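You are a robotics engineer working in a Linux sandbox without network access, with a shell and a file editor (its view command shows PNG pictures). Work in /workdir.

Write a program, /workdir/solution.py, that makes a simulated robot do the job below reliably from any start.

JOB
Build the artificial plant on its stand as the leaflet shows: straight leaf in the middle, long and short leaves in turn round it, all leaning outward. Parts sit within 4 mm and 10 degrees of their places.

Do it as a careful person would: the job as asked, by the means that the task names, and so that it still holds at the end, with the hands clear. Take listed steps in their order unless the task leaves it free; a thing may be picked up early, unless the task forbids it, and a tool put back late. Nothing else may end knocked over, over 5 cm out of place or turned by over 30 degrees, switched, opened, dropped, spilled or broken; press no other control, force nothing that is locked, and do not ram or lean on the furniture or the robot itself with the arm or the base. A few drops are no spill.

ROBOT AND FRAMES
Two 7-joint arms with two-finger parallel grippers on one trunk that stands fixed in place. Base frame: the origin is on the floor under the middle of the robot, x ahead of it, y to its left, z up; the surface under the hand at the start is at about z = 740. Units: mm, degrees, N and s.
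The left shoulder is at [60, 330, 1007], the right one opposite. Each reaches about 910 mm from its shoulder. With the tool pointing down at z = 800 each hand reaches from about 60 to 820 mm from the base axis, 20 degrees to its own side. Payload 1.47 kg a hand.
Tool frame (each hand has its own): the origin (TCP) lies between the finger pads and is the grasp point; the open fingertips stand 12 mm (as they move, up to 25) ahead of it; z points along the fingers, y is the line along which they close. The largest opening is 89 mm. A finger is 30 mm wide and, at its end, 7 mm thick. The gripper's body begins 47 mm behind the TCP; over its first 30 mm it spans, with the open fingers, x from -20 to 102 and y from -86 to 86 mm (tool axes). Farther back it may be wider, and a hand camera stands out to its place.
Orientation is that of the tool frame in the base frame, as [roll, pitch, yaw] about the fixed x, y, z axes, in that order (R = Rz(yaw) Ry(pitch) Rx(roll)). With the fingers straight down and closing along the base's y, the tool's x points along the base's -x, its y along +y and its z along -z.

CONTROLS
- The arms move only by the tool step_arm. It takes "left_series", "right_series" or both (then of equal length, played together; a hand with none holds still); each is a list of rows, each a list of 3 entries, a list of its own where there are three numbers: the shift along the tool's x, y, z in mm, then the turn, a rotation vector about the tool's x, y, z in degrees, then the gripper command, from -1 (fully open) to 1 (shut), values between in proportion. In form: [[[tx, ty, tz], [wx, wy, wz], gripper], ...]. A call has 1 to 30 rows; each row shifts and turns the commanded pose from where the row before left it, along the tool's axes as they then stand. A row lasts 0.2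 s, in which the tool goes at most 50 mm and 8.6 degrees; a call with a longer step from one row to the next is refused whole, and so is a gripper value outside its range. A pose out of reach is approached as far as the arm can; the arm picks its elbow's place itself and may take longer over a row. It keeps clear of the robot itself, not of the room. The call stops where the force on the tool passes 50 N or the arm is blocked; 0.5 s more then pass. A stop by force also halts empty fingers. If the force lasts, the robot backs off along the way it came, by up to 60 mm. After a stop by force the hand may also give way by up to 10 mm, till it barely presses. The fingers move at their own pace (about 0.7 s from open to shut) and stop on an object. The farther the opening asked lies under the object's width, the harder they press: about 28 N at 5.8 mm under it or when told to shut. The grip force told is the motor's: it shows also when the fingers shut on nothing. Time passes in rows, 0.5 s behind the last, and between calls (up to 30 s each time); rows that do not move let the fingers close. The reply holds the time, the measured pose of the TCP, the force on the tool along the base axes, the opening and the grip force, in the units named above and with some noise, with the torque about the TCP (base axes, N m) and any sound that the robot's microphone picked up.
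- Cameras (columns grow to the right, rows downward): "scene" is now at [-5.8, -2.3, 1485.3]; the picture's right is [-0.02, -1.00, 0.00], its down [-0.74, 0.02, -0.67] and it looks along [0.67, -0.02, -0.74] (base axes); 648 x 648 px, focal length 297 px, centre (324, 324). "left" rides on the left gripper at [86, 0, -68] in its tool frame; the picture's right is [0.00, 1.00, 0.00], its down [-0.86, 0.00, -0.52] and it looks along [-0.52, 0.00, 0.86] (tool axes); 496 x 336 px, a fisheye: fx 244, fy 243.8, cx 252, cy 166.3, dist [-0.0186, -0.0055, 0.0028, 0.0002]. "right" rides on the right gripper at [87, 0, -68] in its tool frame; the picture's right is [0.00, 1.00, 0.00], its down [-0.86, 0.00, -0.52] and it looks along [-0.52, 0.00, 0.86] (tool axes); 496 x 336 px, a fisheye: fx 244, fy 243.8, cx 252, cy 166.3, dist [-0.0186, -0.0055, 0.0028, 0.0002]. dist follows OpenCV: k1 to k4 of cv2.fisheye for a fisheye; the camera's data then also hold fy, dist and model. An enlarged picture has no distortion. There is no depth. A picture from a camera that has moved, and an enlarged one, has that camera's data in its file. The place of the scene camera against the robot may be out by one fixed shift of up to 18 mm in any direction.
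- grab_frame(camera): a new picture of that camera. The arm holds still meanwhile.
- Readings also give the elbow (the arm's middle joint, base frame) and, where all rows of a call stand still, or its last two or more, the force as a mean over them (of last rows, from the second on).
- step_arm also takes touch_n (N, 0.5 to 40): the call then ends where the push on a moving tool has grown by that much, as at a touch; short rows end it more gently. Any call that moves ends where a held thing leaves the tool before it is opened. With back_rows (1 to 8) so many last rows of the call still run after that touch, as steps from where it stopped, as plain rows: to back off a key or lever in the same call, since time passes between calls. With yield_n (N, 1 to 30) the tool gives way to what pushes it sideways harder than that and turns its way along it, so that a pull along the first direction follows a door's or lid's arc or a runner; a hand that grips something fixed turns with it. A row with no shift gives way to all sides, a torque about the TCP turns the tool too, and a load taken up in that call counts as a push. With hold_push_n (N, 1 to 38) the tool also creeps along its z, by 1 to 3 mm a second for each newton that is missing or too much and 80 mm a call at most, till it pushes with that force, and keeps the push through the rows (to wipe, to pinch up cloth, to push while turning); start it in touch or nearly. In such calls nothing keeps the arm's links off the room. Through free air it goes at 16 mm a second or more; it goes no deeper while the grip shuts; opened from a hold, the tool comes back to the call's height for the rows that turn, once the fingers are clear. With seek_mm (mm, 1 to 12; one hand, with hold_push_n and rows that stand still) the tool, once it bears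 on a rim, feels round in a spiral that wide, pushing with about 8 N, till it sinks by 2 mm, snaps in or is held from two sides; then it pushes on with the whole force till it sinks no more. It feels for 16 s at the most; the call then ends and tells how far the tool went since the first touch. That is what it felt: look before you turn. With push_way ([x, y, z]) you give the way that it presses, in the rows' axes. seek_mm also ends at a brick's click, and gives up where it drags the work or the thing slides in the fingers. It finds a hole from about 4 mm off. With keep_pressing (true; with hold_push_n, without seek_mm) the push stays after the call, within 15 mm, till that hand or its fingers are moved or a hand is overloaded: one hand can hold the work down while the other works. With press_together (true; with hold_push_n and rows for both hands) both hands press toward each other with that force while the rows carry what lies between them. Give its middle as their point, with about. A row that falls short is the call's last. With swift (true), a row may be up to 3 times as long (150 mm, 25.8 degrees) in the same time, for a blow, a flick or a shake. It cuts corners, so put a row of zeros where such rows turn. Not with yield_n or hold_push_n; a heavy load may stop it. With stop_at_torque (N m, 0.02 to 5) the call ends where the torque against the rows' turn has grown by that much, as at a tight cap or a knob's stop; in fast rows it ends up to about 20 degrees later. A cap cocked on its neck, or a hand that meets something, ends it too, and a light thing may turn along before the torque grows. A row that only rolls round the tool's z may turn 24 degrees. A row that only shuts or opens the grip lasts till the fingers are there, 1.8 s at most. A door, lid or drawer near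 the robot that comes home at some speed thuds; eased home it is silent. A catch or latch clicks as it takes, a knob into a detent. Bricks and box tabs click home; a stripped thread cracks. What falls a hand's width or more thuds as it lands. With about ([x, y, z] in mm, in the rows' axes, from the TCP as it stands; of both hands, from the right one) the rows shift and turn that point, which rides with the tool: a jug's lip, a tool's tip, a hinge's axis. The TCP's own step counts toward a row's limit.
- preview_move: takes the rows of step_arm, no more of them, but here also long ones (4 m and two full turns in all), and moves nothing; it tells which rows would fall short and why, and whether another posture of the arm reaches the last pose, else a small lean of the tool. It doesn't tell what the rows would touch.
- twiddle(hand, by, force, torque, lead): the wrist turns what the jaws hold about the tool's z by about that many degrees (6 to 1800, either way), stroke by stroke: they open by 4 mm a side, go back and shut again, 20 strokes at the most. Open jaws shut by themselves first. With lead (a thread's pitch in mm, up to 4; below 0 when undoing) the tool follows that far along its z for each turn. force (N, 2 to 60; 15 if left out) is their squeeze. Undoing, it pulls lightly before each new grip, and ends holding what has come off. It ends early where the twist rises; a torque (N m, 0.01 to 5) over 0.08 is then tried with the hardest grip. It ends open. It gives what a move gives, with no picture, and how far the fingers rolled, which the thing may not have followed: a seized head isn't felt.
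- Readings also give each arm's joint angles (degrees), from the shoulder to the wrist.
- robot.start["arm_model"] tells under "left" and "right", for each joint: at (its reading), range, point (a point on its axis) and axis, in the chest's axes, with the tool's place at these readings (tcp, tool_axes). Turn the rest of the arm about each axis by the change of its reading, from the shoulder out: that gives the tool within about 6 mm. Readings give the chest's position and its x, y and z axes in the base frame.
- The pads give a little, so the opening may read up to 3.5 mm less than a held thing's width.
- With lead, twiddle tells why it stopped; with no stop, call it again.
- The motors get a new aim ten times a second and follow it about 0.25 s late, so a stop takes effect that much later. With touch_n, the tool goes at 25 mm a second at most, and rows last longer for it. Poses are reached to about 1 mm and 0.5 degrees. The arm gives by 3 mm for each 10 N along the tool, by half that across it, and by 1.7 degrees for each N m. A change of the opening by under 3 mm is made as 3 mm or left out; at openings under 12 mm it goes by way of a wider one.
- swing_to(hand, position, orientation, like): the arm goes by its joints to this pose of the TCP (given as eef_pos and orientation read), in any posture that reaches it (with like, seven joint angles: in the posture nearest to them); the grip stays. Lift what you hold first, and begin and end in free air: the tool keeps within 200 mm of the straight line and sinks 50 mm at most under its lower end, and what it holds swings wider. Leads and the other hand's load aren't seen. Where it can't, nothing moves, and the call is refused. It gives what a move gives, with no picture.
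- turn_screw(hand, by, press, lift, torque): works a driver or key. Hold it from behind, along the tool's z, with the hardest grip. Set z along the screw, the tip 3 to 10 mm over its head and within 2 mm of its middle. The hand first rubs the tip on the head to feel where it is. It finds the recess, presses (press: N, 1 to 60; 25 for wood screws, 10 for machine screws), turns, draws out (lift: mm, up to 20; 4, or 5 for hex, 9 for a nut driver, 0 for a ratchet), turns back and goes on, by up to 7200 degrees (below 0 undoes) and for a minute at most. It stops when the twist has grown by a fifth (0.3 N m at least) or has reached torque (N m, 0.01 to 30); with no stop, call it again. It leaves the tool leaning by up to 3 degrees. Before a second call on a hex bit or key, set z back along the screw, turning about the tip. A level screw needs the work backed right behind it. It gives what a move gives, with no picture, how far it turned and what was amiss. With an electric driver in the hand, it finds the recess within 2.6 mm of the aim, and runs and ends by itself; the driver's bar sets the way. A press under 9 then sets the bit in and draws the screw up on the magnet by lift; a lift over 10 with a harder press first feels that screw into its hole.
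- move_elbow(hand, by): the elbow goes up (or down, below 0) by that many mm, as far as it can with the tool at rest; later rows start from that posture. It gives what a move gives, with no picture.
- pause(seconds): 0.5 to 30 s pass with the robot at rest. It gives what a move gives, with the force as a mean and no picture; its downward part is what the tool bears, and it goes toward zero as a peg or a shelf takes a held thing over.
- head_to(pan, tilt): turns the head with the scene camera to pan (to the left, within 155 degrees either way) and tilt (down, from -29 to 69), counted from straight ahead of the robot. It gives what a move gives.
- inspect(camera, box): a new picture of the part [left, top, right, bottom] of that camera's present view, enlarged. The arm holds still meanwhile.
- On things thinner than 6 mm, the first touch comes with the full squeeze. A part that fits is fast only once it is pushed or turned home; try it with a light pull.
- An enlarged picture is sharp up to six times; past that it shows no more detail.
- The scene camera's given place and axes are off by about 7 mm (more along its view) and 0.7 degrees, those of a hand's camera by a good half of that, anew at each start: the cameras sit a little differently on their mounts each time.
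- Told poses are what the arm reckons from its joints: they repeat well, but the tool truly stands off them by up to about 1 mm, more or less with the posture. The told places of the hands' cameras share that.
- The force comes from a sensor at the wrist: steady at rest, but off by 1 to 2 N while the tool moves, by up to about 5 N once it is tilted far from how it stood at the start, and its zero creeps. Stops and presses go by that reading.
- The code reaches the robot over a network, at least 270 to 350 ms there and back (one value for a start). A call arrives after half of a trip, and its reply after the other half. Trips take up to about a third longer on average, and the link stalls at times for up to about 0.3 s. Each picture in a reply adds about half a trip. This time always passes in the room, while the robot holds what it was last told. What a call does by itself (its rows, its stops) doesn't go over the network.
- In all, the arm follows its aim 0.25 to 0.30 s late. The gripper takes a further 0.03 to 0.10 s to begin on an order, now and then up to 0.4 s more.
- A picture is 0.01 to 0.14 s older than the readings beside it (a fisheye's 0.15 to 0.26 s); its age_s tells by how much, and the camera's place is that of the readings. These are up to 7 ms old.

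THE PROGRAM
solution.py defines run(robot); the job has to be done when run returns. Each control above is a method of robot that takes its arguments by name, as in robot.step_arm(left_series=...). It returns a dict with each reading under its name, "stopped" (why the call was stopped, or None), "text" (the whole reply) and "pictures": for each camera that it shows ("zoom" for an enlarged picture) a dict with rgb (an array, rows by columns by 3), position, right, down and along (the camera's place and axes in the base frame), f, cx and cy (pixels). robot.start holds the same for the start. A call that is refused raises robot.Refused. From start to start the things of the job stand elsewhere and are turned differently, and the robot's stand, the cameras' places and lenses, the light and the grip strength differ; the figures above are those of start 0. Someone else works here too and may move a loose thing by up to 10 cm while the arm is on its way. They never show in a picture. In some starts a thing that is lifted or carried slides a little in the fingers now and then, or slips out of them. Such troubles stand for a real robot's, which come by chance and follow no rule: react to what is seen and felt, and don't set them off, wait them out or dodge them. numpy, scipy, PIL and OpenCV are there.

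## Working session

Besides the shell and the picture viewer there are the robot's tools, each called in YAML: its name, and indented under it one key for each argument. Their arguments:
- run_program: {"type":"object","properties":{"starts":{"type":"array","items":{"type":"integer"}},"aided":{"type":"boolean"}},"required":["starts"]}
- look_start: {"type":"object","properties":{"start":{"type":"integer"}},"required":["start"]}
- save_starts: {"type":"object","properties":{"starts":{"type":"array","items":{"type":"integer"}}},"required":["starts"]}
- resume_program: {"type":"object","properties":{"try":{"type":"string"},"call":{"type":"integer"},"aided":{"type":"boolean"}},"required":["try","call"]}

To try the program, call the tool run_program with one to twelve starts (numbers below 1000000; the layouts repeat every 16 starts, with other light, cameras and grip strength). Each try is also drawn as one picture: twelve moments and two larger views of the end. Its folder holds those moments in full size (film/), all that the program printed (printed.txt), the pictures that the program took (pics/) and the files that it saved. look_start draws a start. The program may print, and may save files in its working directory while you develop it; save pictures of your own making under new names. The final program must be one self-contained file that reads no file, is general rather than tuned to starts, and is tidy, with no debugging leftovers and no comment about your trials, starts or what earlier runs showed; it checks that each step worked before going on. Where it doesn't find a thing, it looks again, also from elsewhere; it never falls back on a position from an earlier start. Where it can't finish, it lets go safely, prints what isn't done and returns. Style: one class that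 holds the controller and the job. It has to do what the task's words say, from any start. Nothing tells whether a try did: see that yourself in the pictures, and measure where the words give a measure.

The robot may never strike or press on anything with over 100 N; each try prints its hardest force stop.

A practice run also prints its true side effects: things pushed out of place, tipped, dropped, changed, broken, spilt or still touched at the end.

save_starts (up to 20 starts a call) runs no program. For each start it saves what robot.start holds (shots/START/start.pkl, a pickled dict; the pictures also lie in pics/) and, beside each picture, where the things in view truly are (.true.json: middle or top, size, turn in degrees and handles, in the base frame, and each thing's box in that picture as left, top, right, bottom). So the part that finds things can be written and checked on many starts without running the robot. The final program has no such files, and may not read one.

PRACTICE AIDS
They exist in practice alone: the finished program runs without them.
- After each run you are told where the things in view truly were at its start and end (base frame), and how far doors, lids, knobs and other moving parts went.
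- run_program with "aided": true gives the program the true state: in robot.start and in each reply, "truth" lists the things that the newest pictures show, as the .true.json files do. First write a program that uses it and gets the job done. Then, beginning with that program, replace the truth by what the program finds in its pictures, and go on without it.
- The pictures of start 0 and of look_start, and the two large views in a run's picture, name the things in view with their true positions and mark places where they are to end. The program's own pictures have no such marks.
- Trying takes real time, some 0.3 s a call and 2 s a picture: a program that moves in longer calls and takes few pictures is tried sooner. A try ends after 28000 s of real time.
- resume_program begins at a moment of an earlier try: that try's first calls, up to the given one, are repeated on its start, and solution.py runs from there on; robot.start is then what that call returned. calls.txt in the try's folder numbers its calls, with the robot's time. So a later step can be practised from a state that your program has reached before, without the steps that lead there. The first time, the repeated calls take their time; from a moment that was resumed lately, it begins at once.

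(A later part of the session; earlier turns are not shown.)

```bash
cd /workdir; dev/seg 020_start28 560 700 200 | grep -v "^ #.*shot" | cut -c1-140 | head -120; cat runs/020_start28/printed.txt
```

```text
 #560 step r 1 [ 637.8 -161. 925.6] [ 18 36 12 76 -34 82 56] w 28.9 F [ 1. -0.4 -2.3] 
 #561 step r 21 [ 643.7 -183.6 833. ] [-16 39 37 93 -25 56 -52] w 28.9 F [ 0.1 -0.5 -1.9] off 0.49 0.24 
refit long leaf 3 1 0.64 [ 0.4 -0.5 0. ] 0.21
 #563 step r 7 T [ 644.2 -184.6 808. ] [-15 41 35 94 -26 53 -51] w 28.9 F [-0.2 -0.9 -1.6] off 0.79 0.14 
 #564 step r 14 T [ 644. -182.9 773.9] [-14 44 33 94 -28 49 -50] w 28.9 F [ 0. -0.8 -1.5] off 0.86 0.20 
 #565 step r 1 [ 644.1 -183. 773.8] [-14 44 33 94 -28 49 -50] w 15.2 F [ 0.1 -0.9 -1.5] 
 #566 step r 4 [ 644.4 -182.9 818.2] [-15 40 35 94 -26 54 -52] w 15.2 F [-0.1 -0.8 -1.9] off 0.35 0.21 
== hand_over [long leaf 3] @ 566
 #567 step l 1 [ 329.9 500.4 1150.1] [ -5 -30 -18 113 -9 96 -22] w 25.6 F [0.4 0. 0.1] 
meeting 1.71 [618.7 179.9 917.3] [ 0.1 -0.8 -0.6] [-0.2 0.5 -0.8] [23.7 49.7 0. 66.6 38.7 66.3 88.1] [ -1.4 22.9 0. 106.1 60.1 64.1 -22.1]
 #568 step r 2 [ 632.3 -178.5 869.3] [-11 34 34 92 -22 62 -39] w 15.2 F [-0.1 -0.7 -2.2] off 0.59 0.29 
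 #569 step r 22 [636.4 56.5 862.7] [11 51 21 67 22 62 95] w 15.2 F [-1. -1.5 -0.6] off 1.04 0.23 
 #570 step l 20 [613. 235.4 960.2] [ 3 20 -14 104 59 75 -22] w 25.6 F [-2.1 -1.9 3.1] off 1.33 0.14 
refit long leaf 3 2 0.41 [0. 0.6 1. ] 2.26
 #573 step l 1 [610.4 239.5 954.3] [ 2 20 -14 105 61 75 -25] w 25.6 F [-2.4 -1.9 3.1] off 0.93 0.31 
 #574 step l 14 T [616.5 183.4 912.6] [ 6 23 -10 107 66 67 -27] w 25.6 F [-2.5 -2. 3. ] off 1.10 0.28 
 #575 step l 1 [616.5 183.9 912.4] [ 6 24 -10 107 65 68 -27] w 4.0 F [-3.1 -2.4 3.2] 
 #576 step r 1 [635.6 57.2 862.7] [11 51 21 68 22 61 95] w 30.8 F [-1.4 -1.4 0. ] 
 #577 step r 5 [648.1 19.6 919.4] [ 8 47 20 65 22 70 96] w 30.8 F [-1.2 -1.1 -0.6] off 1.06 0.00 
== insert [long leaf 3] @ 577
 #578 step r 22 [ 330.1 -499.1 1150.8] [-30 -28 -2 113 -1 95 -31] w 30.8 F [-0.2 -1.1 -1.4] off 1.21 0.17 
 #579 step l 6 [ 584.9 63.9 1059.4] [ 10 20 -3 92 60 82 -22] w 4.0 F [-2.1 -2.3 2.6] off 0.98 0.47 
 #580 step l 20 [ 164.6 -1.8 1167.2] [ 38 -24 16 107 22 99 -58] w 4.0 F [ 0.4 0.1 -0.7] off 0.72 0.32 
 #581 step l 6 [ 291.5 9.6 1136.7] [ 31 -25 22 115 0 78 -48] w 4.0 F [-0.7 0.3 1.4] off 1.11 0.31 
 #582 step l 7 [ 291. 8.8 1039.5] [ 32 -26 24 132 1 63 -46] w 4.0 F [-0.3 0.3 1. ] off 0.60 0.20 
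 #583 step r 22 [ 365.3 -26.1 1007.9] [ 1 2 31 110 23 85 3] w 30.8 F [-0.2 -1.2 -0.3] off 1.11 0.24 
disc [[0.71 [ 0.6 -0.3 0. ] 0.01] [0.71 [0.3 0.2 0. ] -0.07]]
refit long leaf 3 2 0.38 [-3. -2.1 -3.6] 1.71
 #587 step l 1 [ 290.8 9.5 1030.5] [ 31 -27 25 133 0 61 -45] w 4.0 F [-0.6 -0.3 0.8] off 0.69 0.33 
 #588 step l 1 [ 290.6 9.5 1030.6] [ 31 -27 25 133 -1 61 -45] w 4.0 F [-0.4 -0.1 1.1] off 0.70 0.30 
 #589 step l 1 [ 290.7 10.9 1031.9] [ 32 -28 25 134 0 60 -45] w 4.0 F [-0.5 -0.3 1.1] off 1.08 0.45 
 #590 step l 1 [ 289.8 9.8 1030.6] [ 32 -27 25 134 0 60 -45] w 4.0 F [-0.6 -0.1 0.9] off 0.66 0.37 
 #591 step l 1 [ 289.5 11.3 1030.6] [ 32 -28 24 134 0 60 -45] w 4.0 F [-0.5 -0.1 1.2] off 0.73 0.16 
 #592 step l 1 [ 292. 11.2 1031.5] [ 32 -27 24 133 0 61 -46] w 4.0 F [-0.4 0.1 1. ] off 0.57 0.18 
 #593 step l 1 [ 290.1 9.9 1031.1] [ 31 -27 25 133 -1 61 -44] w 4.0 F [-0.6 0. 1.1] off 0.33 0.23 
 #594 step l 1 [ 292.4 9.9 1030.8] [ 31 -26 24 133 0 61 -45] w 4.0 F [-0.6 0. 0.9] off 0.55 0.12 
 #595 step l 1 [ 291.4 11. 1031.4] [ 32 -27 24 133 0 61 -45] w 4.0 F [-0.6 0. 1.3] off 0.38 0.17 
disc [[0.72 [-0.2 0.1 0. ] 0.01] [0.70 [-0.1 0.4 0. ] -0.05]]
refit long leaf 3 2 0.41 [-0.4 -0.3 -0.2] 0.26
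error [-5. 6. 40.6] [0.6 0.6 0.1]
 #598 step l 1 [ 289.7 10.1 1032. ] [ 32 -27 25 133 -1 61 -45] w 4.0 F [-0.6 0.1 1.2] off 0.98 0.10 
disc [[0.71 [0.2 0. 0. ] 0.05] [0.69 [-0.1 0.3 0. ] -0.07]]
refit long leaf 3 2 0.42 [ 1. 0.7 -0.6] 0.13
error [ 7.6 -4.5 44.8] [-0.2 -0.1 -0.1]
 #601 step l 1 [ 290.4 9.2 1031.1] [ 31 -27 25 133 -1 61 -44] w 4.0 F [-0.7 0.1 1.1] off 0.88 0.35 
 #602 step l 1 [ 289.9 9.3 1032.1] [ 32 -27 25 133 -1 61 -45] w 4.0 F [-0.4 0.2 0.8] off 0.49 0.13 
 #603 step l 1 [ 289.9 9.3 1032.1] [ 32 -27 25 133 -1 61 -45] w 4.0 F [-0.2 0.1 0.9] off 0.66 0.11 
 #604 step l 1 [ 288.3 12.1 1030.9] [ 32 -28 25 135 0 60 -45] w 4.0 F [-0.5 -0.1 1.5] off 0.69 0.28 
 #605 step l 1 [ 289.8 9.7 1031. ] [ 32 -27 25 133 0 61 -45] w 4.0 F [-0.5 -0.2 1.1] off 0.78 0.25 
disc [[0.72 [ 0. -0.1 0. ] 0.01] [0.69 [-0.2 0.3 0. ] -0.10]]
refit long leaf 3 2 0.42 [-0.5 -0.4 0.7] 0.21
error [-6.3 5.1 41.4] [0.2 0.1 0. ]
 #608 step l 1 [ 289.8 9.8 1031. ] [ 32 -27 25 133 0 61 -45] w 4.0 F [-0.6 0.1 1. ] off 0.27 0.20 
 #609 step l 1 [ 289.8 9.8 1031. ] [ 32 -27 25 133 0 61 -45] w 4.0 F [-0.6 -0.1 1.1] off 0.86 0.12 
 #610 step l 1 [ 291. 10.8 1031. ] [ 32 -27 25 134 0 61 -45] w 4.0 F [-0.3 0. 0.7] off 0.42 0.24 
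 #611 step l 1 [ 290.9 9.6 1031. ] [ 32 -27 25 133 -1 61 -45] w 4.0 F [-0.8 -0.2 1. ] off 0.43 0.18 
 #612 step l 1 [ 291.9 10.1 1030.9] [ 32 -27 24 133 0 61 -45] w 4.0 F [-0.7 0. 0.8] off 0.72 0.41 
disc [[0.72 [-0. -0.2 0. ] -0.05] [0.70 [-0.2 0.4 0. ] -0.09]]
refit long leaf 3 2 0.42 [ 0. -0.5 0.2] 0.13
error [-5.2 -1. 42.5] [0.8 0.3 0.1]
 #615 step l 30 T [ 290.5 9.9 1003.3] [ 32 -26 25 137 -1 56 -44] w 4.0 F [-0.8 -0.1 1.2] stopped in row 30 (left hand): the force on the too
inserted -0.32
 #616 step l 1 [ 290.5 10. 1003.3] [ 32 -26 25 137 -1 56 -44] w 27.9 F [-0.7 -0.2 1. ] 
 #617 step l 5 [ 270.7 12.9 1070.4] [ 33 -30 24 129 1 68 -45] w 27.9 F [-0.7 0. 1. ] off 1.71 0.14 
 #618 step r 18 [ 329.9 -499.4 1148.9] [-26 -28 -4 113 -2 95 -30] w 30.8 F [ 0.1 -0.9 -1.2] off 1.26 0.20 
 #619 step l 9 [ 380.9 40.9 1165.1] [ 22 -4 8 90 22 99 -30] w 27.9 F [ 0.2 -0.4 -0.5] off 0.74 0.20 
 #621 step l 24 [ 239.6 17.1 1149.4] [ 42 -30 15 116 2 83 -106] w 27.9 F [-0.4 0.1 0.8] off 0.45 0.26 
refit long leaf 3 2 0.32 [ 4.5 -1.4 3.3] 5.08
== advance [long] @ 622
 #623 step l 14 [ 409.9 49.7 1139.5] [ 24 10 -3 80 30 111 -76] w 27.9 F [ 0.4 -1. -0.9] off 0.99 0.23 
 #625 step l 20 [ 247.1 -12.4 1166.5] [ 45 -11 18 95 -5 99 -136] w 27.9 F [ 0.3 0.1 -0.4] off 0.51 0.20 
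leaf 0.54 0 695 562 [301. 4. 918.] [-0.3 0. 0.9] 2 long 0.34
leaf 0.54 0 133 77 [315. 12. 934.] [-0.3 0.2 0.9] 1 long 0.60
grasp long leaf 3 right 0.30 26.00 [ 0.2 -0. -1. ] [ 63.2 -16.8 0. 116.9 -12.9 76.9 -10.8]
 #627 step l 30 [ 375.8 424.5 1154.8] [ 0 -26 -10 110 -6 96 -43] w 27.9 F [ 0.6 0.3 -0.3] 
 #628 step l 6 [ 329.4 500.4 1149.6] [-10 -29 -15 113 -7 96 -24] w 27.9 F [ 0.4 0.3 -0.5] off 0.82 0.32 
 #629 step r 1 [ 330. -499.5 1148.8] [-26 -28 -4 113 -2 95 -30] w 26.0 F [ 0. -1.2 -1.5] 
 #630 step r 1 [ 343.1 -475.4 1144.8] [-25 -30 -2 116 0 92 -27] w 26.0 F [ 0. -1.2 -2. ] off 1.20 0.34 
 #631 step r 15 [ 244.1 -44. 1146.4] [ 9 -37 35 114 12 92 -35] w 26.0 F [ 0.1 -1.2 -1.9] off 1.00 0.23 
 #632 swin r 0 [ 244.9 -43.1 1146.4] [ 62 -26 2 114 -9 91 -12] w 26.0 F [ 0.1 -1. -1.7] 
 #633 step r 3 [ 287.6 10.2 1082.5] [ 61 -17 2 117 -12 77 -12] w 26.0 F [-0.3 -1.1 -1.5] off 0.36 0.31 
refit long leaf 3 1 0.00 [0.1 0.9 0. ] 0.45
TROUBLE the long leaf 3 has moved @ 634
 #635 step l 1 [ 329.5 500.2 1150. ] [-10 -29 -14 113 -7 96 -24] w 27.9 F [0.4 0.1 0.1] off 0.17 0.10 
 #636 step r 4 [ 276.5 12.5 1131.2] [ 61 -16 4 109 -12 84 -12] w 26.0 F [ 0. -1. -1.9] off 0.32 0.10 
 #637 step r 25 [ 330. -500.4 1148.2] [ 24 -38 -34 112 -20 100 -8] w 26.0 F [-0.1 -1.1 -1.6] off 1.84 0.33 
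 #638 swin r 0 [ 330.3 -499.6 1150.8] [-31 -28 -1 113 0 95 -32] w 26.0 F [-0.3 -1.1 -1.5] 
== survey [70] @ 638
 #639 step l 7 [ 407.8 393.2 1146.6] [ -7 -48 -5 138 2 59 -12] w 27.9 F [-1.7 -0.6 2.2] off 0.56 0.28 
 #642 step l 9 [ 648.1 357.3 1091.2] [ -4 -1 1 110 2 40 -4] w 27.9 F [-1.7 -0.2 2.3] off 0.83 0.19 
 #645 step l 10 [ 569.4 101.6 1097. ] [ 10 -5 18 112 -18 46 37] w 27.9 F [-1.4 -0.5 2.1] off 0.48 0.15 
 #648 step l 14 [ 280.4 158.5 1154. ] [ 27 -59 16 138 -5 74 38] w 27.9 F [-1.9 -0.3 2. ] off 0.30 0.22 
 #651 step l 9 [ 473.3 289.3 1168.9] [ 12 -48 -5 149 -23 25 23] w 27.9 F [-3.1 -1.5 3.7] off 0.49 0.12 
 #654 step l 12 [ 328.8 499.4 1150.5] [ 8 -33 -26 113 -14 98 -16] w 27.9 F [ 0.4 0.1 -0.4] off 1.43 0.14 
 #655 swin l 0 [ 330. 499.7 1149.9] [-31 -28 -1 113 0 95 -32] w 27.9 F [ 0.4 0.1 -0.2] 
 #656 step r 6 [ 307. -470.6 1114.5] [-30 -60 -9 147 11 68 -38] w 26.0 F [-0.2 -0.7 -2.6] off 0.49 0.20 
 #659 step r 11 [ 602.3 -478.9 1105.9] [-22 -6 4 112 14 45 -26] w 26.0 F [ 0.1 -0.5 -2.8] off 1.18 0.15 
 #662 step r 16 [ 615.1 -165.7 1112.9] [ -6 -2 25 107 -12 46 26] w 26.0 F [-0.4 -0.6 -2.5] off 1.02 0.15 
 #665 step r 15 [ 283.7 -185.7 1136.2] [ 14 -66 18 143 4 73 26] w 26.0 F [-0.1 -0.2 -2.2] off 0.66 0.20 
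 #666 swin r 0 [ 283.8 -185.6 1136.9] [ 52 -60 1 142 -24 79 53] w 26.0 F [-0.3 -0.6 -2.3] 
 #669 step r 15 [ 559.4 -329.2 1158.4] [ 38 -34 -35 136 -52 22 38] w 26.0 F [-0.2 -0.3 -3. ] off 2.33 0.21 
 #670 swin r 0 [ 561.3 -327.3 1157.4] [ 0 -28 0 140 0 13 0] w 26.0 F [ 0.4 0. -3. ] 
leaflet 7.58
rack [225. 60.] [ 724.4 -270.4 740. ] 89.91 0.39
rack [ 65. 175.] [826.8 206.5 740. ] 126.50 0.41
leaf 0.54 0 7170 2225 [ 665. -208. 756.] [ 0. -1. -0.] 5 long 0.58
leaf 0.54 0 3869 1343 [ 641. -165. 752.] [-0.8 -0.6 0. ] 5 long 0.59
leaf 0.54 0 2035 501 [ 726. -349. 825.] [0. 0. 1.] 4 straight 0.57
leaf 0.54 0 1519 115 [ 896. -259. 780.] [-0.6 -0.1 0.8] 0 None 0
leaf 0.54 0 1404 414 [304. 6. 925.] [-0.2 0. 1. ] 2 long 0.63
== advance [long] @ 672
 #673 step r 14 [ 328.5 -498.8 1150.3] [-10 -30 -15 114 -8 95 -23] w 26.0 F [-0.5 -1. -1.3] off 1.94 0.47 
 #674 step l 20 [ 374.8 57.1 1135.8] [ 3 -7 20 99 28 98 -52] w 27.9 F [ 0.3 -0.5 -0.4] off 0.53 0.06 
 #676 step l 22 [ 241.6 7.3 1182.8] [ 22 -23 30 101 8 96 -127] w 27.9 F [0.2 0.1 0.1] off 0.46 0.20 
 #677 swin l 0 [ 242. 7.9 1182. ] [ 64 -19 0 101 -4 96 -115] w 27.9 F [0.4 0.1 0.1] 
refit long leaf 3 2 0.35 [1.8 0.3 1.2] 2.27
== advance [long] @ 678
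 #679 step l 30 [ 347.8 472.6 1151.2] [ 10 -31 -24 112 -13 97 -23] w 27.9 F [ 0.4 -0.2 -0.3] 
 #680 step l 2 [ 329.6 499.2 1148.6] [ 6 -32 -25 113 -13 97 -17] w 27.9 F [ 0.5 -0.1 -0.2] off 1.66 0.41 
 #681 step r 22 [ 659.3 -195.9 936.1] [ 12 28 3 85 -5 65 -82] w 26.0 F [-0.1 -1.1 -1.7] off 0.73 0.22 
Looking again: the short leaf 1 is not where it was thought to be.
Looking again: the long leaf 1 was not brought to the other hand.
Looking again: the long leaf 3 has moved.
The plant is built.
```

View /tmp/s.png

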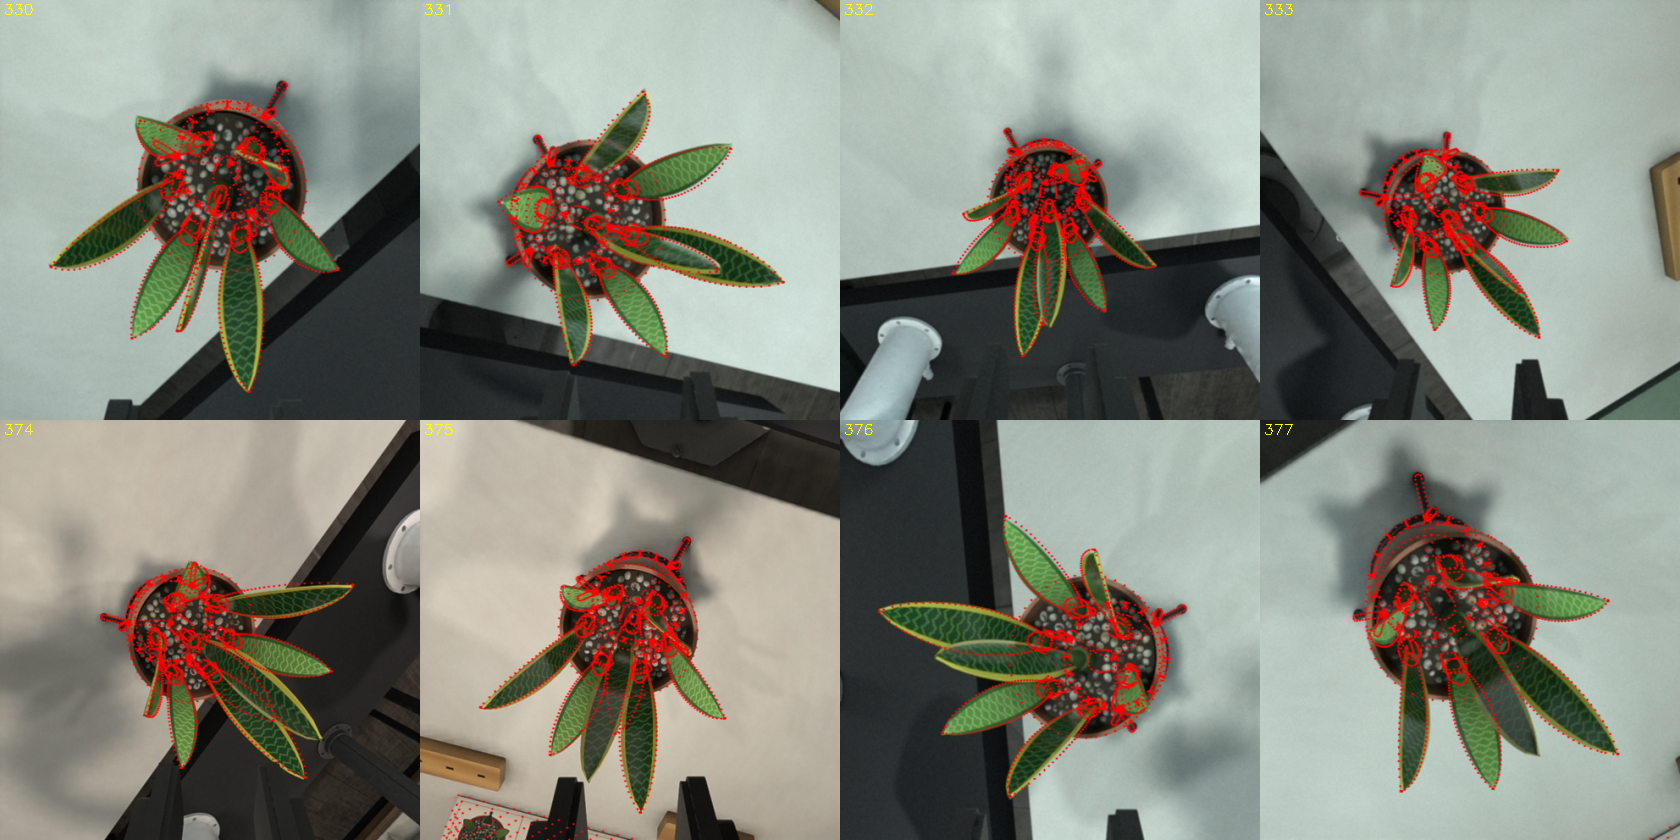

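```bash
cd /workdir; dev/seg 020_start18 780 860 230 | cut -c1-230; ls runs/020_start18 | grep -v "^ck"; grep -n "^ *80[5-9]" runs/020_start18/calls.txt | cut -c1-400
```

```text
 #780 step l 16 [ 444.6 148.5 1125.9] [ 2 -10 2 109 40 91 -67] w 28.1 F [ 1. -1.2 1.1] off 0.24 0.27 
 #781 shot 266 left
refit long leaf 3 2 0.46 [-1.7 -1.9 1.6] 4.80
== advance [long] @ 781
 #782 step l 14 [ 330.5 499.8 1149.4] [-22 -28 -7 113 -3 95 -28] w 28.1 F [0. 0. 0.3] off 0.81 0.00 
 #783 step r 24 [ 761.2 -269.6 935. ] [ 6 40 -8 71 24 59 5] w 30.8 F [ 0.1 -1.2 -0.3] off 3.00 0.11 
 #784 shot 267 right
 #785 step r 13 [ 724.3 -108. 897.9] [ 52 56 -38 66 -15 62 67] w 30.8 F [ 0.4 0.2 -1.1] off 1.74 0.35 
 #786 shot 268 right
leaf 0.54 0 2863 1761 [ 786. -217. 753.] [-0.1 -1. 0. ] 2 long 0.63
== push [long leaf 1] @ 786
push long leaf 1 [ 781.2 -245.9 775.9] [ 15.3 -58. 0. ] [ 0.2 0. -1. ] [ 13.1 -44.9 0. ] [ 6.9 52.3 0. 66.7 -1.1 49.2 84.5]
 #787 step r 1 [ 724.3 -108.1 897.9] [ 52 55 -38 66 -15 62 67] w 0.0 F [ 0.2 0.4 -1.5] 
 #788 step r 6 [ 768.7 -121.8 862.6] [ 31 53 -22 64 11 52 65] w 0.0 F [ 0.1 -0.1 -1.2] off 1.11 0.23 
 #789 step r 5 [ 780.6 -245.7 820.3] [ 20 54 -21 67 21 51 74] w 0.0 F [-0.3 -0.1 -0.6] off 0.90 0.22 
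 #790 step r 1 [ 780.6 -245.6 820.2] [ 20 54 -21 67 21 51 74] w 0.0 F [-0.2 0. -0.6] off 1.00 0.19 
 #791 step r 3 [ 780.8 -246.4 790.8] [ 20 57 -21 67 21 48 74] w 0.0 F [ 0. -0.4 -0.8] off 0.63 0.19 
 #792 step r 20 T [ 781.3 -246.7 777.1] [ 19 58 -20 66 22 47 74] w 0.0 F [-0.2 -0.2 -0.4] stopped in row 16 (right hand): the force on the tool changed by as much as was asked; the commanded pose now lies on the row's line, as far
 #793 step r 21 [ 796.8 -305. 777.5] [ 13 61 -19 61 22 50 69] w 0.0 F [-1. 2.4 3.4] off 0.93 0.18 
 #794 step r 4 [ 797.5 -306.3 821.9] [ 13 57 -20 60 21 54 70] w 0.0 F [ 0.3 0.2 -0.9] off 1.59 0.22 
 #795 step r 1 [ 797.7 -306.5 822.1] [ 13 57 -20 60 21 54 70] w 40.0 F [-0.1 0.1 -0.7] 
== advance [long] @ 795
 #796 step r 7 [ 714.9 -289. 971.1] [ 27 24 -27 96 12 42 73] w 40.0 F [-0.1 0.5 -1.3] off 1.01 0.24 
 #797 shot 269 right
 #798 step r 19 [ 719.3 -162.4 915.8] [ 43 38 -26 86 -30 48 37] w 40.0 F [ 0.7 0.8 -1.2] off 1.31 0.39 
 #799 shot 270 right
leaf 0.54 0 5057 2067 [ 796. -264. 753.] [0.1 1. 0. ] 2 long 0.65
== push [long leaf 1] @ 799
push long leaf 1 [ 796.4 -300.3 779.2] [ -7.2 -159.8 -0. ] [ 0.4 0.1 -0.9] [ -6.2 -146.9 0. ] [ 1.2 47. 0. 81. 16.5 28.6 13.9]
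 #800 step r 1 [ 719. -162. 915.3] [ 43 38 -26 86 -30 48 37] w 0.0 F [ 0.3 0.9 -1.3] 
 #801 step r 3 [ 774.2 -237.7 908.7] [ 26 41 -19 80 -15 42 28] w 0.0 F [ 0.4 0.6 -1.6] off 1.56 0.32 
 #802 step r 6 [ 796.9 -300.8 823.8] [ 0 47 2 81 14 29 16] w 0.0 F [-0.8 0.2 -1.5] off 0.80 0.20 
 #803 step r 1 [ 796.9 -300.6 823.8] [ 0 47 2 81 14 29 16] w 0.0 F [-0.6 0.3 -1.8] off 0.69 0.20 
 #804 step r 3 [ 796.4 -299.7 794.5] [ 0 50 2 81 14 26 15] w 0.0 F [-0.6 0. -1.5] off 0.65 0.07 
 #805 step r 20 T [ 796.5 -300.9 780. ] [-1 52 3 80 14 24 14] w 0.0 F [-0.4 0.1 -1.1] stopped in row 16 (right hand): the force on the tool changed by as much as was asked; the commanded pose now lies on the row's line, as far alo
 #806 step r 30 [ 791.6 -388.1 777.2] [-11 52 6 80 16 26 5] w 0.0 F [-0.1 2.6 2.7] 
 #807 step r 24 [ 787.8 -444.8 775.5] [-16 53 7 78 16 28 0] w 0.0 F [-0.8 1.2 1.5] stopped in row 21 (right hand): the force on the tool passed its limit at 50 N (the readings are from after the stop); the commanded pose is now th
 #808 step r 4 [ 788.8 -443. 820.5] [-16 49 6 78 16 32 1] w 0.0 F [-0.4 0.1 -1.8] off 2.06 0.10 
 #809 step r 1 [ 789. -442.9 820.7] [-16 49 6 78 16 32 1] w 40.0 F [-0.5 0.1 -2.1] 
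== advance [long] @ 809
 #810 step r 9 [ 707.9 -449.8 976.1] [-4 22 -9 95 14 42 47] w 40.0 F [-0.4 0.1 -2.4] off 1.38 0.46 
 #811 shot 271 right
 #812 step r 12 [ 712.4 -294.2 940.9] [ 29 27 -20 98 -45 44 66] w 40.0 F [ 0.5 0.4 -1.5] off 0.73 0.28 
 #813 shot 272 right
leaf 0.54 0 4602 1320 [ 790. -498. 750.] [-0.9 0.4 -0. ] 2 straight 0.63
leaf 0.54 0 3282 818 [ 791. -453. 762.] [ 0.3 0.9 -0.2] 2 long 0.41
leaf 0.54 0 2464 742 [ 801. -397. 779.] [ 0.3 0.9 -0.4] 0 None 0
leaf 0.54 0 1722 511 [ 790. -395. 817.] [-0.2 -0.5 0.9] 1 short 0.26
leaf 0.54 0 1211 198 [ 795. -470. 752.] [-0.1 0.9 -0.3] 2 long 0.41
leaf 0.54 0 1013 316 [ 787. -451. 782.] [ 0.3 0.9 -0.3] 2 long 0.41
leaf 0.54 0 697 94 [ 745. -477. 761.] [-0.9 0.3 -0.1] 2 long 0.41
leaf 0.54 0 603 128 [ 801. -370. 799.] [-0.3 -0.7 0.7] 2 long 0.41
leaf 0.54 0 475 226 [ 789. -525. 851.] [ 0.9 -0.4 -0.3] 2 straight 0.25
leaf 0.54 0 249 35 [ 810. -511. 758.] [0.7 0.3 0.7] 2 short -0.12
leaf 0.54 0 214 77 [ 783. -446. 823.] [-0.7 -0.3 -0.7] 1 straight 0.34
leaf 0.54 0 137 7 [ 829. -353. 745.] [-0.2 -0.9 0.5] 1 short -0.39
 #814 step r 7 [ 696.6 -383.8 973.2] [ 14 16 -16 109 -40 30 22] w 40.0 F [ 0. 1.4 -1.7] off 0.46 0.25 
 #815 shot 273 right
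 #816 step r 15 [ 715.3 -556.2 1024.5] [-16 30 -9 73 19 60 22] w 40.0 F [ 0.2 0.3 -1.5] off 1.26 0.26 
 #817 shot 274 right
leaf 0.54 2 4602 1432 [ 787. -497. 751.] [-0.9 0.4 0. ] 4 straight 0.65
 #818 step r 3 [ 708.1 -528.8 1041.2] [-14 26 -10 76 20 60 34] w 40.0 F [-0.2 0.1 -1.6] off 0.71 0.03 
 #819 shot 275 right
 #820 step r 13 [ 716.5 -324.7 947.3] [ 29 28 -23 97 -45 45 70] w 40.0 F [ 0.3 0.9 -1.5] off 1.50 0.11 
 #821 shot 276 right
leaf 0.54 2 3170 721 [ 793. -451. 756.] [-0.3 -1. 0.1] 5 short 0.39
 #822 step r 9 [ 713. -441.3 1051. ] [ 0 21 -14 83 12 56 58] w 40.0 F [ 0.5 0.8 -2. ] off 1.26 0.27 
 #823 shot 277 right
 #824 step r 9 [ 725.1 -262.6 1026.5] [ 26 25 -13 85 -36 56 48] w 40.0 F [ 0.5 1. -1.6] off 1.28 0.24 
 #825 shot 278 right
leaf 0.54 2 2449 731 [ 803. -391. 778.] [ 0.3 0.8 -0.4] 5 long 0.32
 #826 step r 16 [ 722.4 -497.5 1009.7] [ -7 32 -13 72 16 63 65] w 40.0 F [-0.1 0.2 -1.7] off 1.10 0.20 
 #827 shot 279 right
 #828 step r 11 [ 702. -287.8 1069.5] [ 27 19 -14 87 -40 61 55] w 40.0 F [ 0.5 0.8 -1.2] off 0.80 0.29 
 #829 shot 280 right
leaf 0.54 2 1718 514 [ 787. -454. 779.] [ 0.3 1. -0.1] 5 short 0.37
 #830 step r 9 [ 682. -478.4 1147.1] [ -4 18 -16 73 14 70 49] w 40.0 F [-0.2 0.8 -2.2] off 1.10 0.24 
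 #831 shot 281 right
 #832 step r 21 [ 729.7 -322.5 1075.4] [ 4 24 0 74 -12 63 -40] w 40.0 F [ 0.1 0.2 -1.3] off 0.56 0.11 
 #833 shot 282 right
leaf 0.54 2 1204 468 [ 788. -398. 824.] [-0.2 -0.4 0.9] 5 long 0.37
 #834 step r 14 [ 691.4 -575.4 1061.1] [-20 22 -9 82 28 55 -2] w 40.0 F [-1.3 0.6 -1.4] off 1.44 0.24 
 #835 shot 283 right
 #836 step r 13 [ 709.6 -342.8 1026.5] [ 22 18 -17 98 -42 46 43] w 40.0 F [ 0. 0.8 -1.7] off 0.82 0.14 
 #837 shot 284 right
leaf 0.54 2 736 104 [ 802. -500. 766.] [ 0.9 -0.4 -0.1] 5 straight 0.66
leaf 0.45 0 4602 1449 [ 787. -497. 752.] [-0.9 0.4 0. ] 5 straight 0.66
leaf 0.45 0 3153 735 [ 792. -452. 759.] [ 0.3 0.9 -0.2] 5 short 0.38
leaf 0.45 0 2418 652 [ 805. -382. 774.] [-0.3 -0.8 0.4] 4 short 0.20
leaf 0.45 0 1766 488 [ 788. -447. 782.] [ 0.4 0.8 -0.5] 5 short 0.35
leaf 0.45 0 1278 479 [ 788. -398. 823.] [-0.2 -0.4 0.9] 5 short 0.20
leaf 0.45 0 799 106 [ 797. -480. 754.] [-0.2 0.8 -0.5] 5 long 0.31
leaf 0.45 0 693 161 [ 785. -462. 800.] [0.1 0.5 0.8] 5 long 0.31
leaf 0.45 0 532 100 [ 807. -361. 793.] [ 0.2 0.6 -0.8] 5 short 0.25
leaf 0.45 0 432 226 [ 789. -525. 851.] [ 0.9 -0.4 -0.3] 5 long 0.18
leaf 0.45 0 206 23 [ 813. -511. 745.] [ 1. -0. 0.] 5 straight 0.68
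leaf 0.45 0 183 12 [ 806. -439. 745.] [-0.4 -0.9 0. ] 5 long 0.47
grasp long leaf 1 right 0.65 29.00 [ 0.2 -0.1 -1. ] [ -8.9 48.3 0. 73.1 -9. 44.3 -80.7]
 #838 step r 1 [ 709.4 -343.4 1027.4] [ 22 18 -17 98 -42 46 43] w 28.8 F [ 0.3 1.2 -1.5] 
 #839 step r 21 [ 771.4 -461.1 831. ] [-16 49 10 72 -20 46 -75] w 28.8 F [ 0.2 -0.5 -1.6] off 1.57 0.24 
 #840 shot 285 right
refit long leaf 1 1 0.31 [-1. 1.4 0. ] 0.17
 #841 step r 7 T [ 774.9 -462.2 806.5] [-16 52 10 71 -20 44 -75] w 28.8 F [ 0.3 0.3 -1.4] off 0.59 0.14 
 #842 step r 14 T [ 783.4 -466.9 775.2] [-15 57 9 67 -20 43 -75] w 29.2 F [-1. 0.4 2. ] off 1.93 0.15 
 #843 step r 8 T [ 784.1 -467.1 775.3] [-15 58 9 66 -20 43 -75] w 28.8 F [0. 0.4 0. ] stopped in row 6 (right hand): the force on the tool changed by as much as was asked; the commanded pose now lies on the row's line, as far alon
 #844 step r 1 [ 782.7 -467. 775.4] [-15 57 9 67 -20 43 -75] w 15.1 F [-0.2 0.4 -0.8] 
 #845 step r 4 [ 782.6 -466.5 819.6] [-16 53 10 67 -20 47 -76] w 15.1 F [-0.1 0. -1.5] off 1.69 0.14 
== hand_over [long leaf 1] @ 845
 #846 step l 1 [ 330.2 499.7 1149.7] [-22 -28 -7 113 -3 95 -28] w 24.8 F [-0.4 -0.1 0.5] 
meeting 1.86 [546.1 174. 928.3] [-0.2 -0.9 -0.3] [-0.5 0.4 -0.7] [ 24.8 42. 0. 74.4 37. 85.2 -69.6] [ -8. 28.7 0. 105.2 63.3 91.5 -18.4]
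 #847 step r 4 [ 773.2 -375.9 890.7] [ -9 43 12 72 -23 52 -78] w 15.1 F [ 0.2 0.3 -1.5] off 1.35 0.23 
 #848 step r 22 [506.7 63.7 879.3] [ 1 49 38 78 15 76 -62] w 15.1 F [-1. -4.8 -1.1] off 1.50 0.38 
 #849 step r 7 [523.8 43.4 892.1] [ 2 47 36 76 14 78 -57] w 15.1 F [-1. -4.8 -0.8] off 0.22 0.11 
 #850 step l 18 [559.9 238.2 949. ] [-15 31 0 98 59 99 -16] w 24.8 F [ 1.7 -1.3 1.9] off 1.21 0.23 
 #851 shot 286 left
 #852 shot 287 right
refit long leaf 1 2 0.49 [-3.2 3.1 -7.4] 12.44
 #853 step l 20 [ 329.3 500.5 1150.3] [-22 -28 -7 113 -3 95 -29] w 24.8 F [-0.3 0. -0.1] off 0.91 0.42 
meeting 1.82 [648. 104.7 895.7] [-0.1 -1. -0.2] [-0.1 0.2 -1. ] [ 24.4 37.2 0. 78.7 12.4 63.5 -58.1] [ -1.3 49.2 0. 81.8 75.5 89.9 -34.4]
 #854 step r 7 [628.4 -28.3 886.8] [ 8 39 24 79 -4 62 -49] w 14.8 F [-0.5 -1.3 -1.1] off 0.94 0.24 
 #855 step l 25 [ 334.1 497.2 1148. ] [-22 -28 -7 113 -3 95 -28] w 24.8 F [-0.5 -0.3 0.5] stopped in row 1 (right hand): the held thing left the tool; the commanded pose is now the measured one off 516.96 78.42 SHORT
TROUBLE the other hand could not come to it @ 855
 #856 step l 1 [ 334. 497.2 1148.2] [-22 -28 -7 113 -3 95 -28] w 24.8 F [-0.5 -0.3 0.5] off 0.22 0.14 
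 #857 step r 1 [628.3 -29. 887. ] [ 8 39 24 79 -4 62 -49] w 16.1 F [-0.3 -1.6 -1.2] 
 #858 step r 4 [632.1 -38.9 935.9] [ 7 37 24 75 -3 69 -50] w 16.1 F [-0.3 -1.6 -1.2] off 1.01 0.00 
 #859 step r 22 [ 328.9 -499.9 1147.4] [-26 -28 -5 114 -2 95 -30] w 16.1 F [ 0.1 -1. -1.4] off 2.82 0.36 
== survey [70] @ 859
 #860 step l 7 [ 378.5 350.8 1108.8] [-14 -57 6 148 11 59 -13] w 24.8 F [0.4 0.4 0.9] off 0.76 0.28 
calls.txt
film
film.png
log.txt
pics
printed.txt
shots.pkl
solution.py
805:805 2002.0 s step_arm
806:806 2008.8 s step_arm
807:807 2013.8 s step_arm
808:808 2015.4 s step_arm
809:809 2016.9 s step_arm
```

```bash
cd /workdir; grep -h "^inserted" runs/01[5-9]*/log.txt runs/02*/log.txt | awk '{print $2}' | sort -n | tr '\n' ' '; echo; for d in runs/018* runs/020*; do grep -A12 "^inserted" $d/log.txt | grep "^refit" | awk '{printf "%s %s%s%s%s %s| ", $6,$7,$8,$9,$10,$11}'; echo; done
```

```text
-2.47 -1.54 -1.39 -1.33 -1.32 -1.25 -1.24 -1.22 -1.16 -1.16 -1.12 -1.09 -1.07 -1.01 -0.97 -0.94 -0.94 -0.94 -0.92 -0.92 -0.92 -0.91 -0.91 -0.90 -0.90 -0.89 -0.86 -0.82 -0.82 -0.81 -0.80 -0.79 -0.79 -0.77 -0.75 -0.75 -0.74 -0.74 -0.74 -0.72 -0.70 -0.69 -0.67 -0.66 -0.66 -0.66 -0.64 -0.63 -0.62 -0.60 -0.60 -0.60 -0.59 -0.59 -0.58 -0.57 -0.56 -0.56 -0.55 -0.55 -0.53 -0.52 -0.52 -0.51 -0.50 -0.50 -0.49 -0.49 -0.48 -0.47 -0.45 -0.45 -0.42 -0.40 -0.40 -0.40 -0.37 -0.37 -0.37 -0.35 -0.35 -0.33 -0.33 -0.32 -0.32 -0.29 -0.27 -0.26 -0.25 -0.25 -0.25 -0.23 -0.22 -0.22 -0.22 -0.22 -0.19 -0.18 -0.18 -0.16 -0.16 -0.14 -0.13 -0.11 -0.10 -0.09 -0.08 -0.08 -0.04 -0.02 -0.01 0.01 0.03 0.03 0.03 0.03 0.12 0.14 0.16 0.20 0.20 0.25 0.25 0.28 0.30 0.34 0.36 0.38 0.40 0.45 0.45 0.78 0.95 1.01 1.03 1.18 1.28 1.31 9.84 10.19 19.50 19.57 19.66 20.00 20.12 20.15 20.20 20.31 20.33 20.46 20.46 20.47 20.54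 20.68 20.69 20.77 20.89 21.04 21.05 21.05 21.10 21.17 21.33 21.33 21.36 21.42 21.42 21.50 21.50 21.56 21.58 21.59 21.62 21.63 21.65 21.67 21.74 21.75 21.89 21.95 22.00 22.01 22.01 22.04 22.10 22.33 

0.40 [0.6-0.22.2] 2.79| 
0.48 [-1.2-0.81.9]3.03 | 0.53 [-1.-0.21.1]3.09 | 
0.51 [0.21.10.6]4.24 | 
0.57 [-0.-0.82.9]3.22 | 


0.52 [-0.7-0.71.1]2.91 | 
0.51 [0.5-0.3-1. ]| 0.58 [-0.40.1.3]3.42 | 
0.52 [-0.4-0.40.8]3.14 | 


0.47 [-0.3-0.5-0.6]0.18 | 0.32 [4.5-1.43.3] 5.08| 
```

```bash
cd /workdir; dev/lg 020_start28 | grep "^rack\|^leaf 0.54 0\|TROUBLE\|== survey\|^grasp" | cut -c1-110 | head -60
```

```text
== survey [0] @ 0
rack [ 60. 225.] [ 725.1 -270.6 740. ] 90.08 0.37
rack [ 66. 173.] [837.7 216.3 740. ] 94.10 0.39
leaf 0.54 0 19967 2518 [ 627. -296. 753.] [ 0.5 0.9 -0. ] 5 short 0.54
leaf 0.54 0 17354 2265 [ 668. -206. 755.] [ 0. -1. -0.] 5 long 0.54
leaf 0.54 0 15089 1557 [ 645. -163. 754.] [ 0.8 0.6 -0. ] 5 long 0.60
leaf 0.54 0 12459 1500 [582. 328. 755.] [ 0.5 -0.8 0. ] 5 short 0.68
leaf 0.54 0 10499 1303 [854. 165. 824.] [-0.3 -0. -1. ] 5 short 0.64
leaf 0.54 0 8071 1277 [849. 216. 826.] [ 0.2 -0. 1. ] 5 short 0.61
leaf 0.54 0 6794 586 [878. 202. 794.] [0.3 0. 0.9] 3 short 0.69
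leaf 0.54 0 6208 260 [ 582. -383. 753.] [ 0.2 1. -0.1] 5 short 0.33
leaf 0.54 0 5948 699 [ 726. -350. 819.] [-0. -0.1 -1. ] 5 straight 0.56
leaf 0.54 0 5223 391 [ 660. -213. 775.] [ 0. -1. -0.] 5 long 0.65
leaf 0.54 0 4568 434 [879. 221. 811.] [ 0.2 -0.1 -1. ] 4 short 0.36
leaf 0.54 0 4134 112 [889. 192. 772.] [0.2 0.6 0.8] 3 short 0.16
grasp stand right 0.19 24 [-0. 0. -1.] [33.7 36.4 0. 85.3 -0. 58.2 25.3]
grasp pot left 0.15 24 [-0. -0.1 -1. ] [ 6.7 30.8 0. 86.7 4. 64.3 -28.4]
grasp weight left 0.53 40 [-0. 0. -1.] [-8.8 56. 0. 51.5 -0. 72.4 43.2]
grasp disc left 0.24 38 [ 0. 0. -1.] [53.7 41.9 0. 75.8 -0. 62.3 8.2]
leaf 0.54 0 1459 1200 [583. 335. 752.] [-0.6 0.8 0. ] 2 short 0.72
grasp short leaf 2 left 0.64 29.00 [-0.1 0.1 -1. ] [ -0.9 20.1 0. 114. -10.7 51.9 129.9]
TROUBLE the short leaf 1 is not where it was thought to be @ 303
== survey [70] @ 306
rack [225. 60.] [ 724.6 -269.7 740. ] 90.16 0.39
rack [ 64. 173.] [838.3 216.6 740. ] 94.87 0.39
leaf 0.54 0 21354 2576 [ 631. -289. 753.] [-0.4 -0.9 0. ] 5 long 0.74
leaf 0.54 0 18523 2081 [ 666. -212. 753.] [ 0.1 -1. 0. ] 5 long 0.64
leaf 0.54 0 15193 1464 [ 668. -230. 754.] [ 0. -1. -0.] 5 long 0.63
leaf 0.54 0 12779 1724 [869. 214. 815.] [ 0.3 -0. -0.9] 5 short 0.65
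leaf 0.54 0 9574 1791 [859. 214. 816.] [ 0.5 -0. -0.9] 5 short 0.46
leaf 0.54 0 7783 1031 [831. 219. 818.] [-0.4 0.1 0.9] 5 short 0.46
leaf 0.54 0 6752 1189 [878. 216. 832.] [ 0.5 -0. -0.9] 5 short 0.52
leaf 0.54 0 5563 1005 [ 722. -350. 824.] [-0.1 0. 1. ] 5 straight 0.54
leaf 0.54 0 3821 682 [840. 216. 859.] [ 0.4 -0.1 -0.9] 5 short 0.38
leaf 0.54 0 3139 148 [860. 226. 793.] [-0.4 0. 0.9] 5 short 0.67
leaf 0.54 0 1254 1193 [852. 217. 826.] [-0.3 -0. -1. ] 2 short 0.62
grasp short leaf 3 left 7.64 37.00 [ 0.6 -0.5 -0.7] [ 0.9 44.7 0. 86.6 76.4 30.6 77.3]
leaf 0.54 0 2105 1484 [867. 165. 825.] [0.2 0.1 1. ] 2 short 0.64
grasp short leaf 1 left 8.08 37.00 [ 0.5 -0.5 -0.7] [ 4.2 49. 0. 79.4 70.8 32.4 84.6]
leaf 0.54 0 1243 968 [402. 343. 753.] [ 0.5 -0.9 -0. ] 2 short 0.70
grasp short leaf 1 left 2.28 29.00 [-0.1 0.3 -0.9] [ 4. -6.8 0. 149.9 -25.2 47.1 130.3]
leaf 0.54 0 2804 1274 [ 616. -324. 752.] [-0.4 -0.9 0. ] 2 long 0.71
grasp long leaf 1 right 2.84 29.00 [ 0.2 -0.2 -1. ] [ 12.6 26.2 0. 107.7 -22.9 42.2 -31.2]
TROUBLE the long leaf 1 was not brought to the other hand @ 488
== survey [70] @ 492
rack [225. 60.] [ 724.7 -269.8 740. ] 90.00 0.43
rack [ 61. 174.] [826.5 206.2 740. ] 126.38 0.42
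leaf 0.54 0 12418 2693 [ 639. -218. 756.] [-0.2 -1. -0.1] 5 long 0.63
leaf 0.54 0 8237 1833 [ 641. -240. 754.] [-0.4 -0.9 -0. ] 5 long 0.60
leaf 0.54 0 6008 1665 [ 629. -254. 753.] [-0.2 -1. -0.1] 5 long 0.65
leaf 0.54 0 2659 293 [ 724. -351. 793.] [-0.1 0. 1. ] 5 straight 0.53
leaf 0.54 0 2366 303 [ 629. -179. 803.] [-0. 0.9 -0.4] 0 None 0
leaf 0.54 0 2063 267 [ 609. -190. 810.] [0.2 1. 0.2] 2 long 0.00
leaf 0.54 0 1796 595 [ 551. -251. 898.] [ 0.4 0.3 -0.8] 2 short 0.00
leaf 0.54 0 1201 86 [ 896. -272. 775.] [ 0.5 -0. -0.8] 0 None 0
leaf 0.54 0 1115 75 [ 625. -152. 777.] [0.7 0.7 0. ] 1 short 0.00
leaf 0.54 0 1040 79 [ 636. -155. 809.] [-0. -0.9 0.4] 1 long 0.00
leaf 0.54 0 961 217 [ 561. -263. 903.] [0.1 0.5 0.9] 1 short 0.00
leaf 0.54 0 744 33 [ 877. -237. 770.] [ 0.5 0. -0.9] 0 None 0
leaf 0.54 0 4077 1543 [ 633. -258. 753.] [0.2 1. 0. ] 2 long 0.75
```

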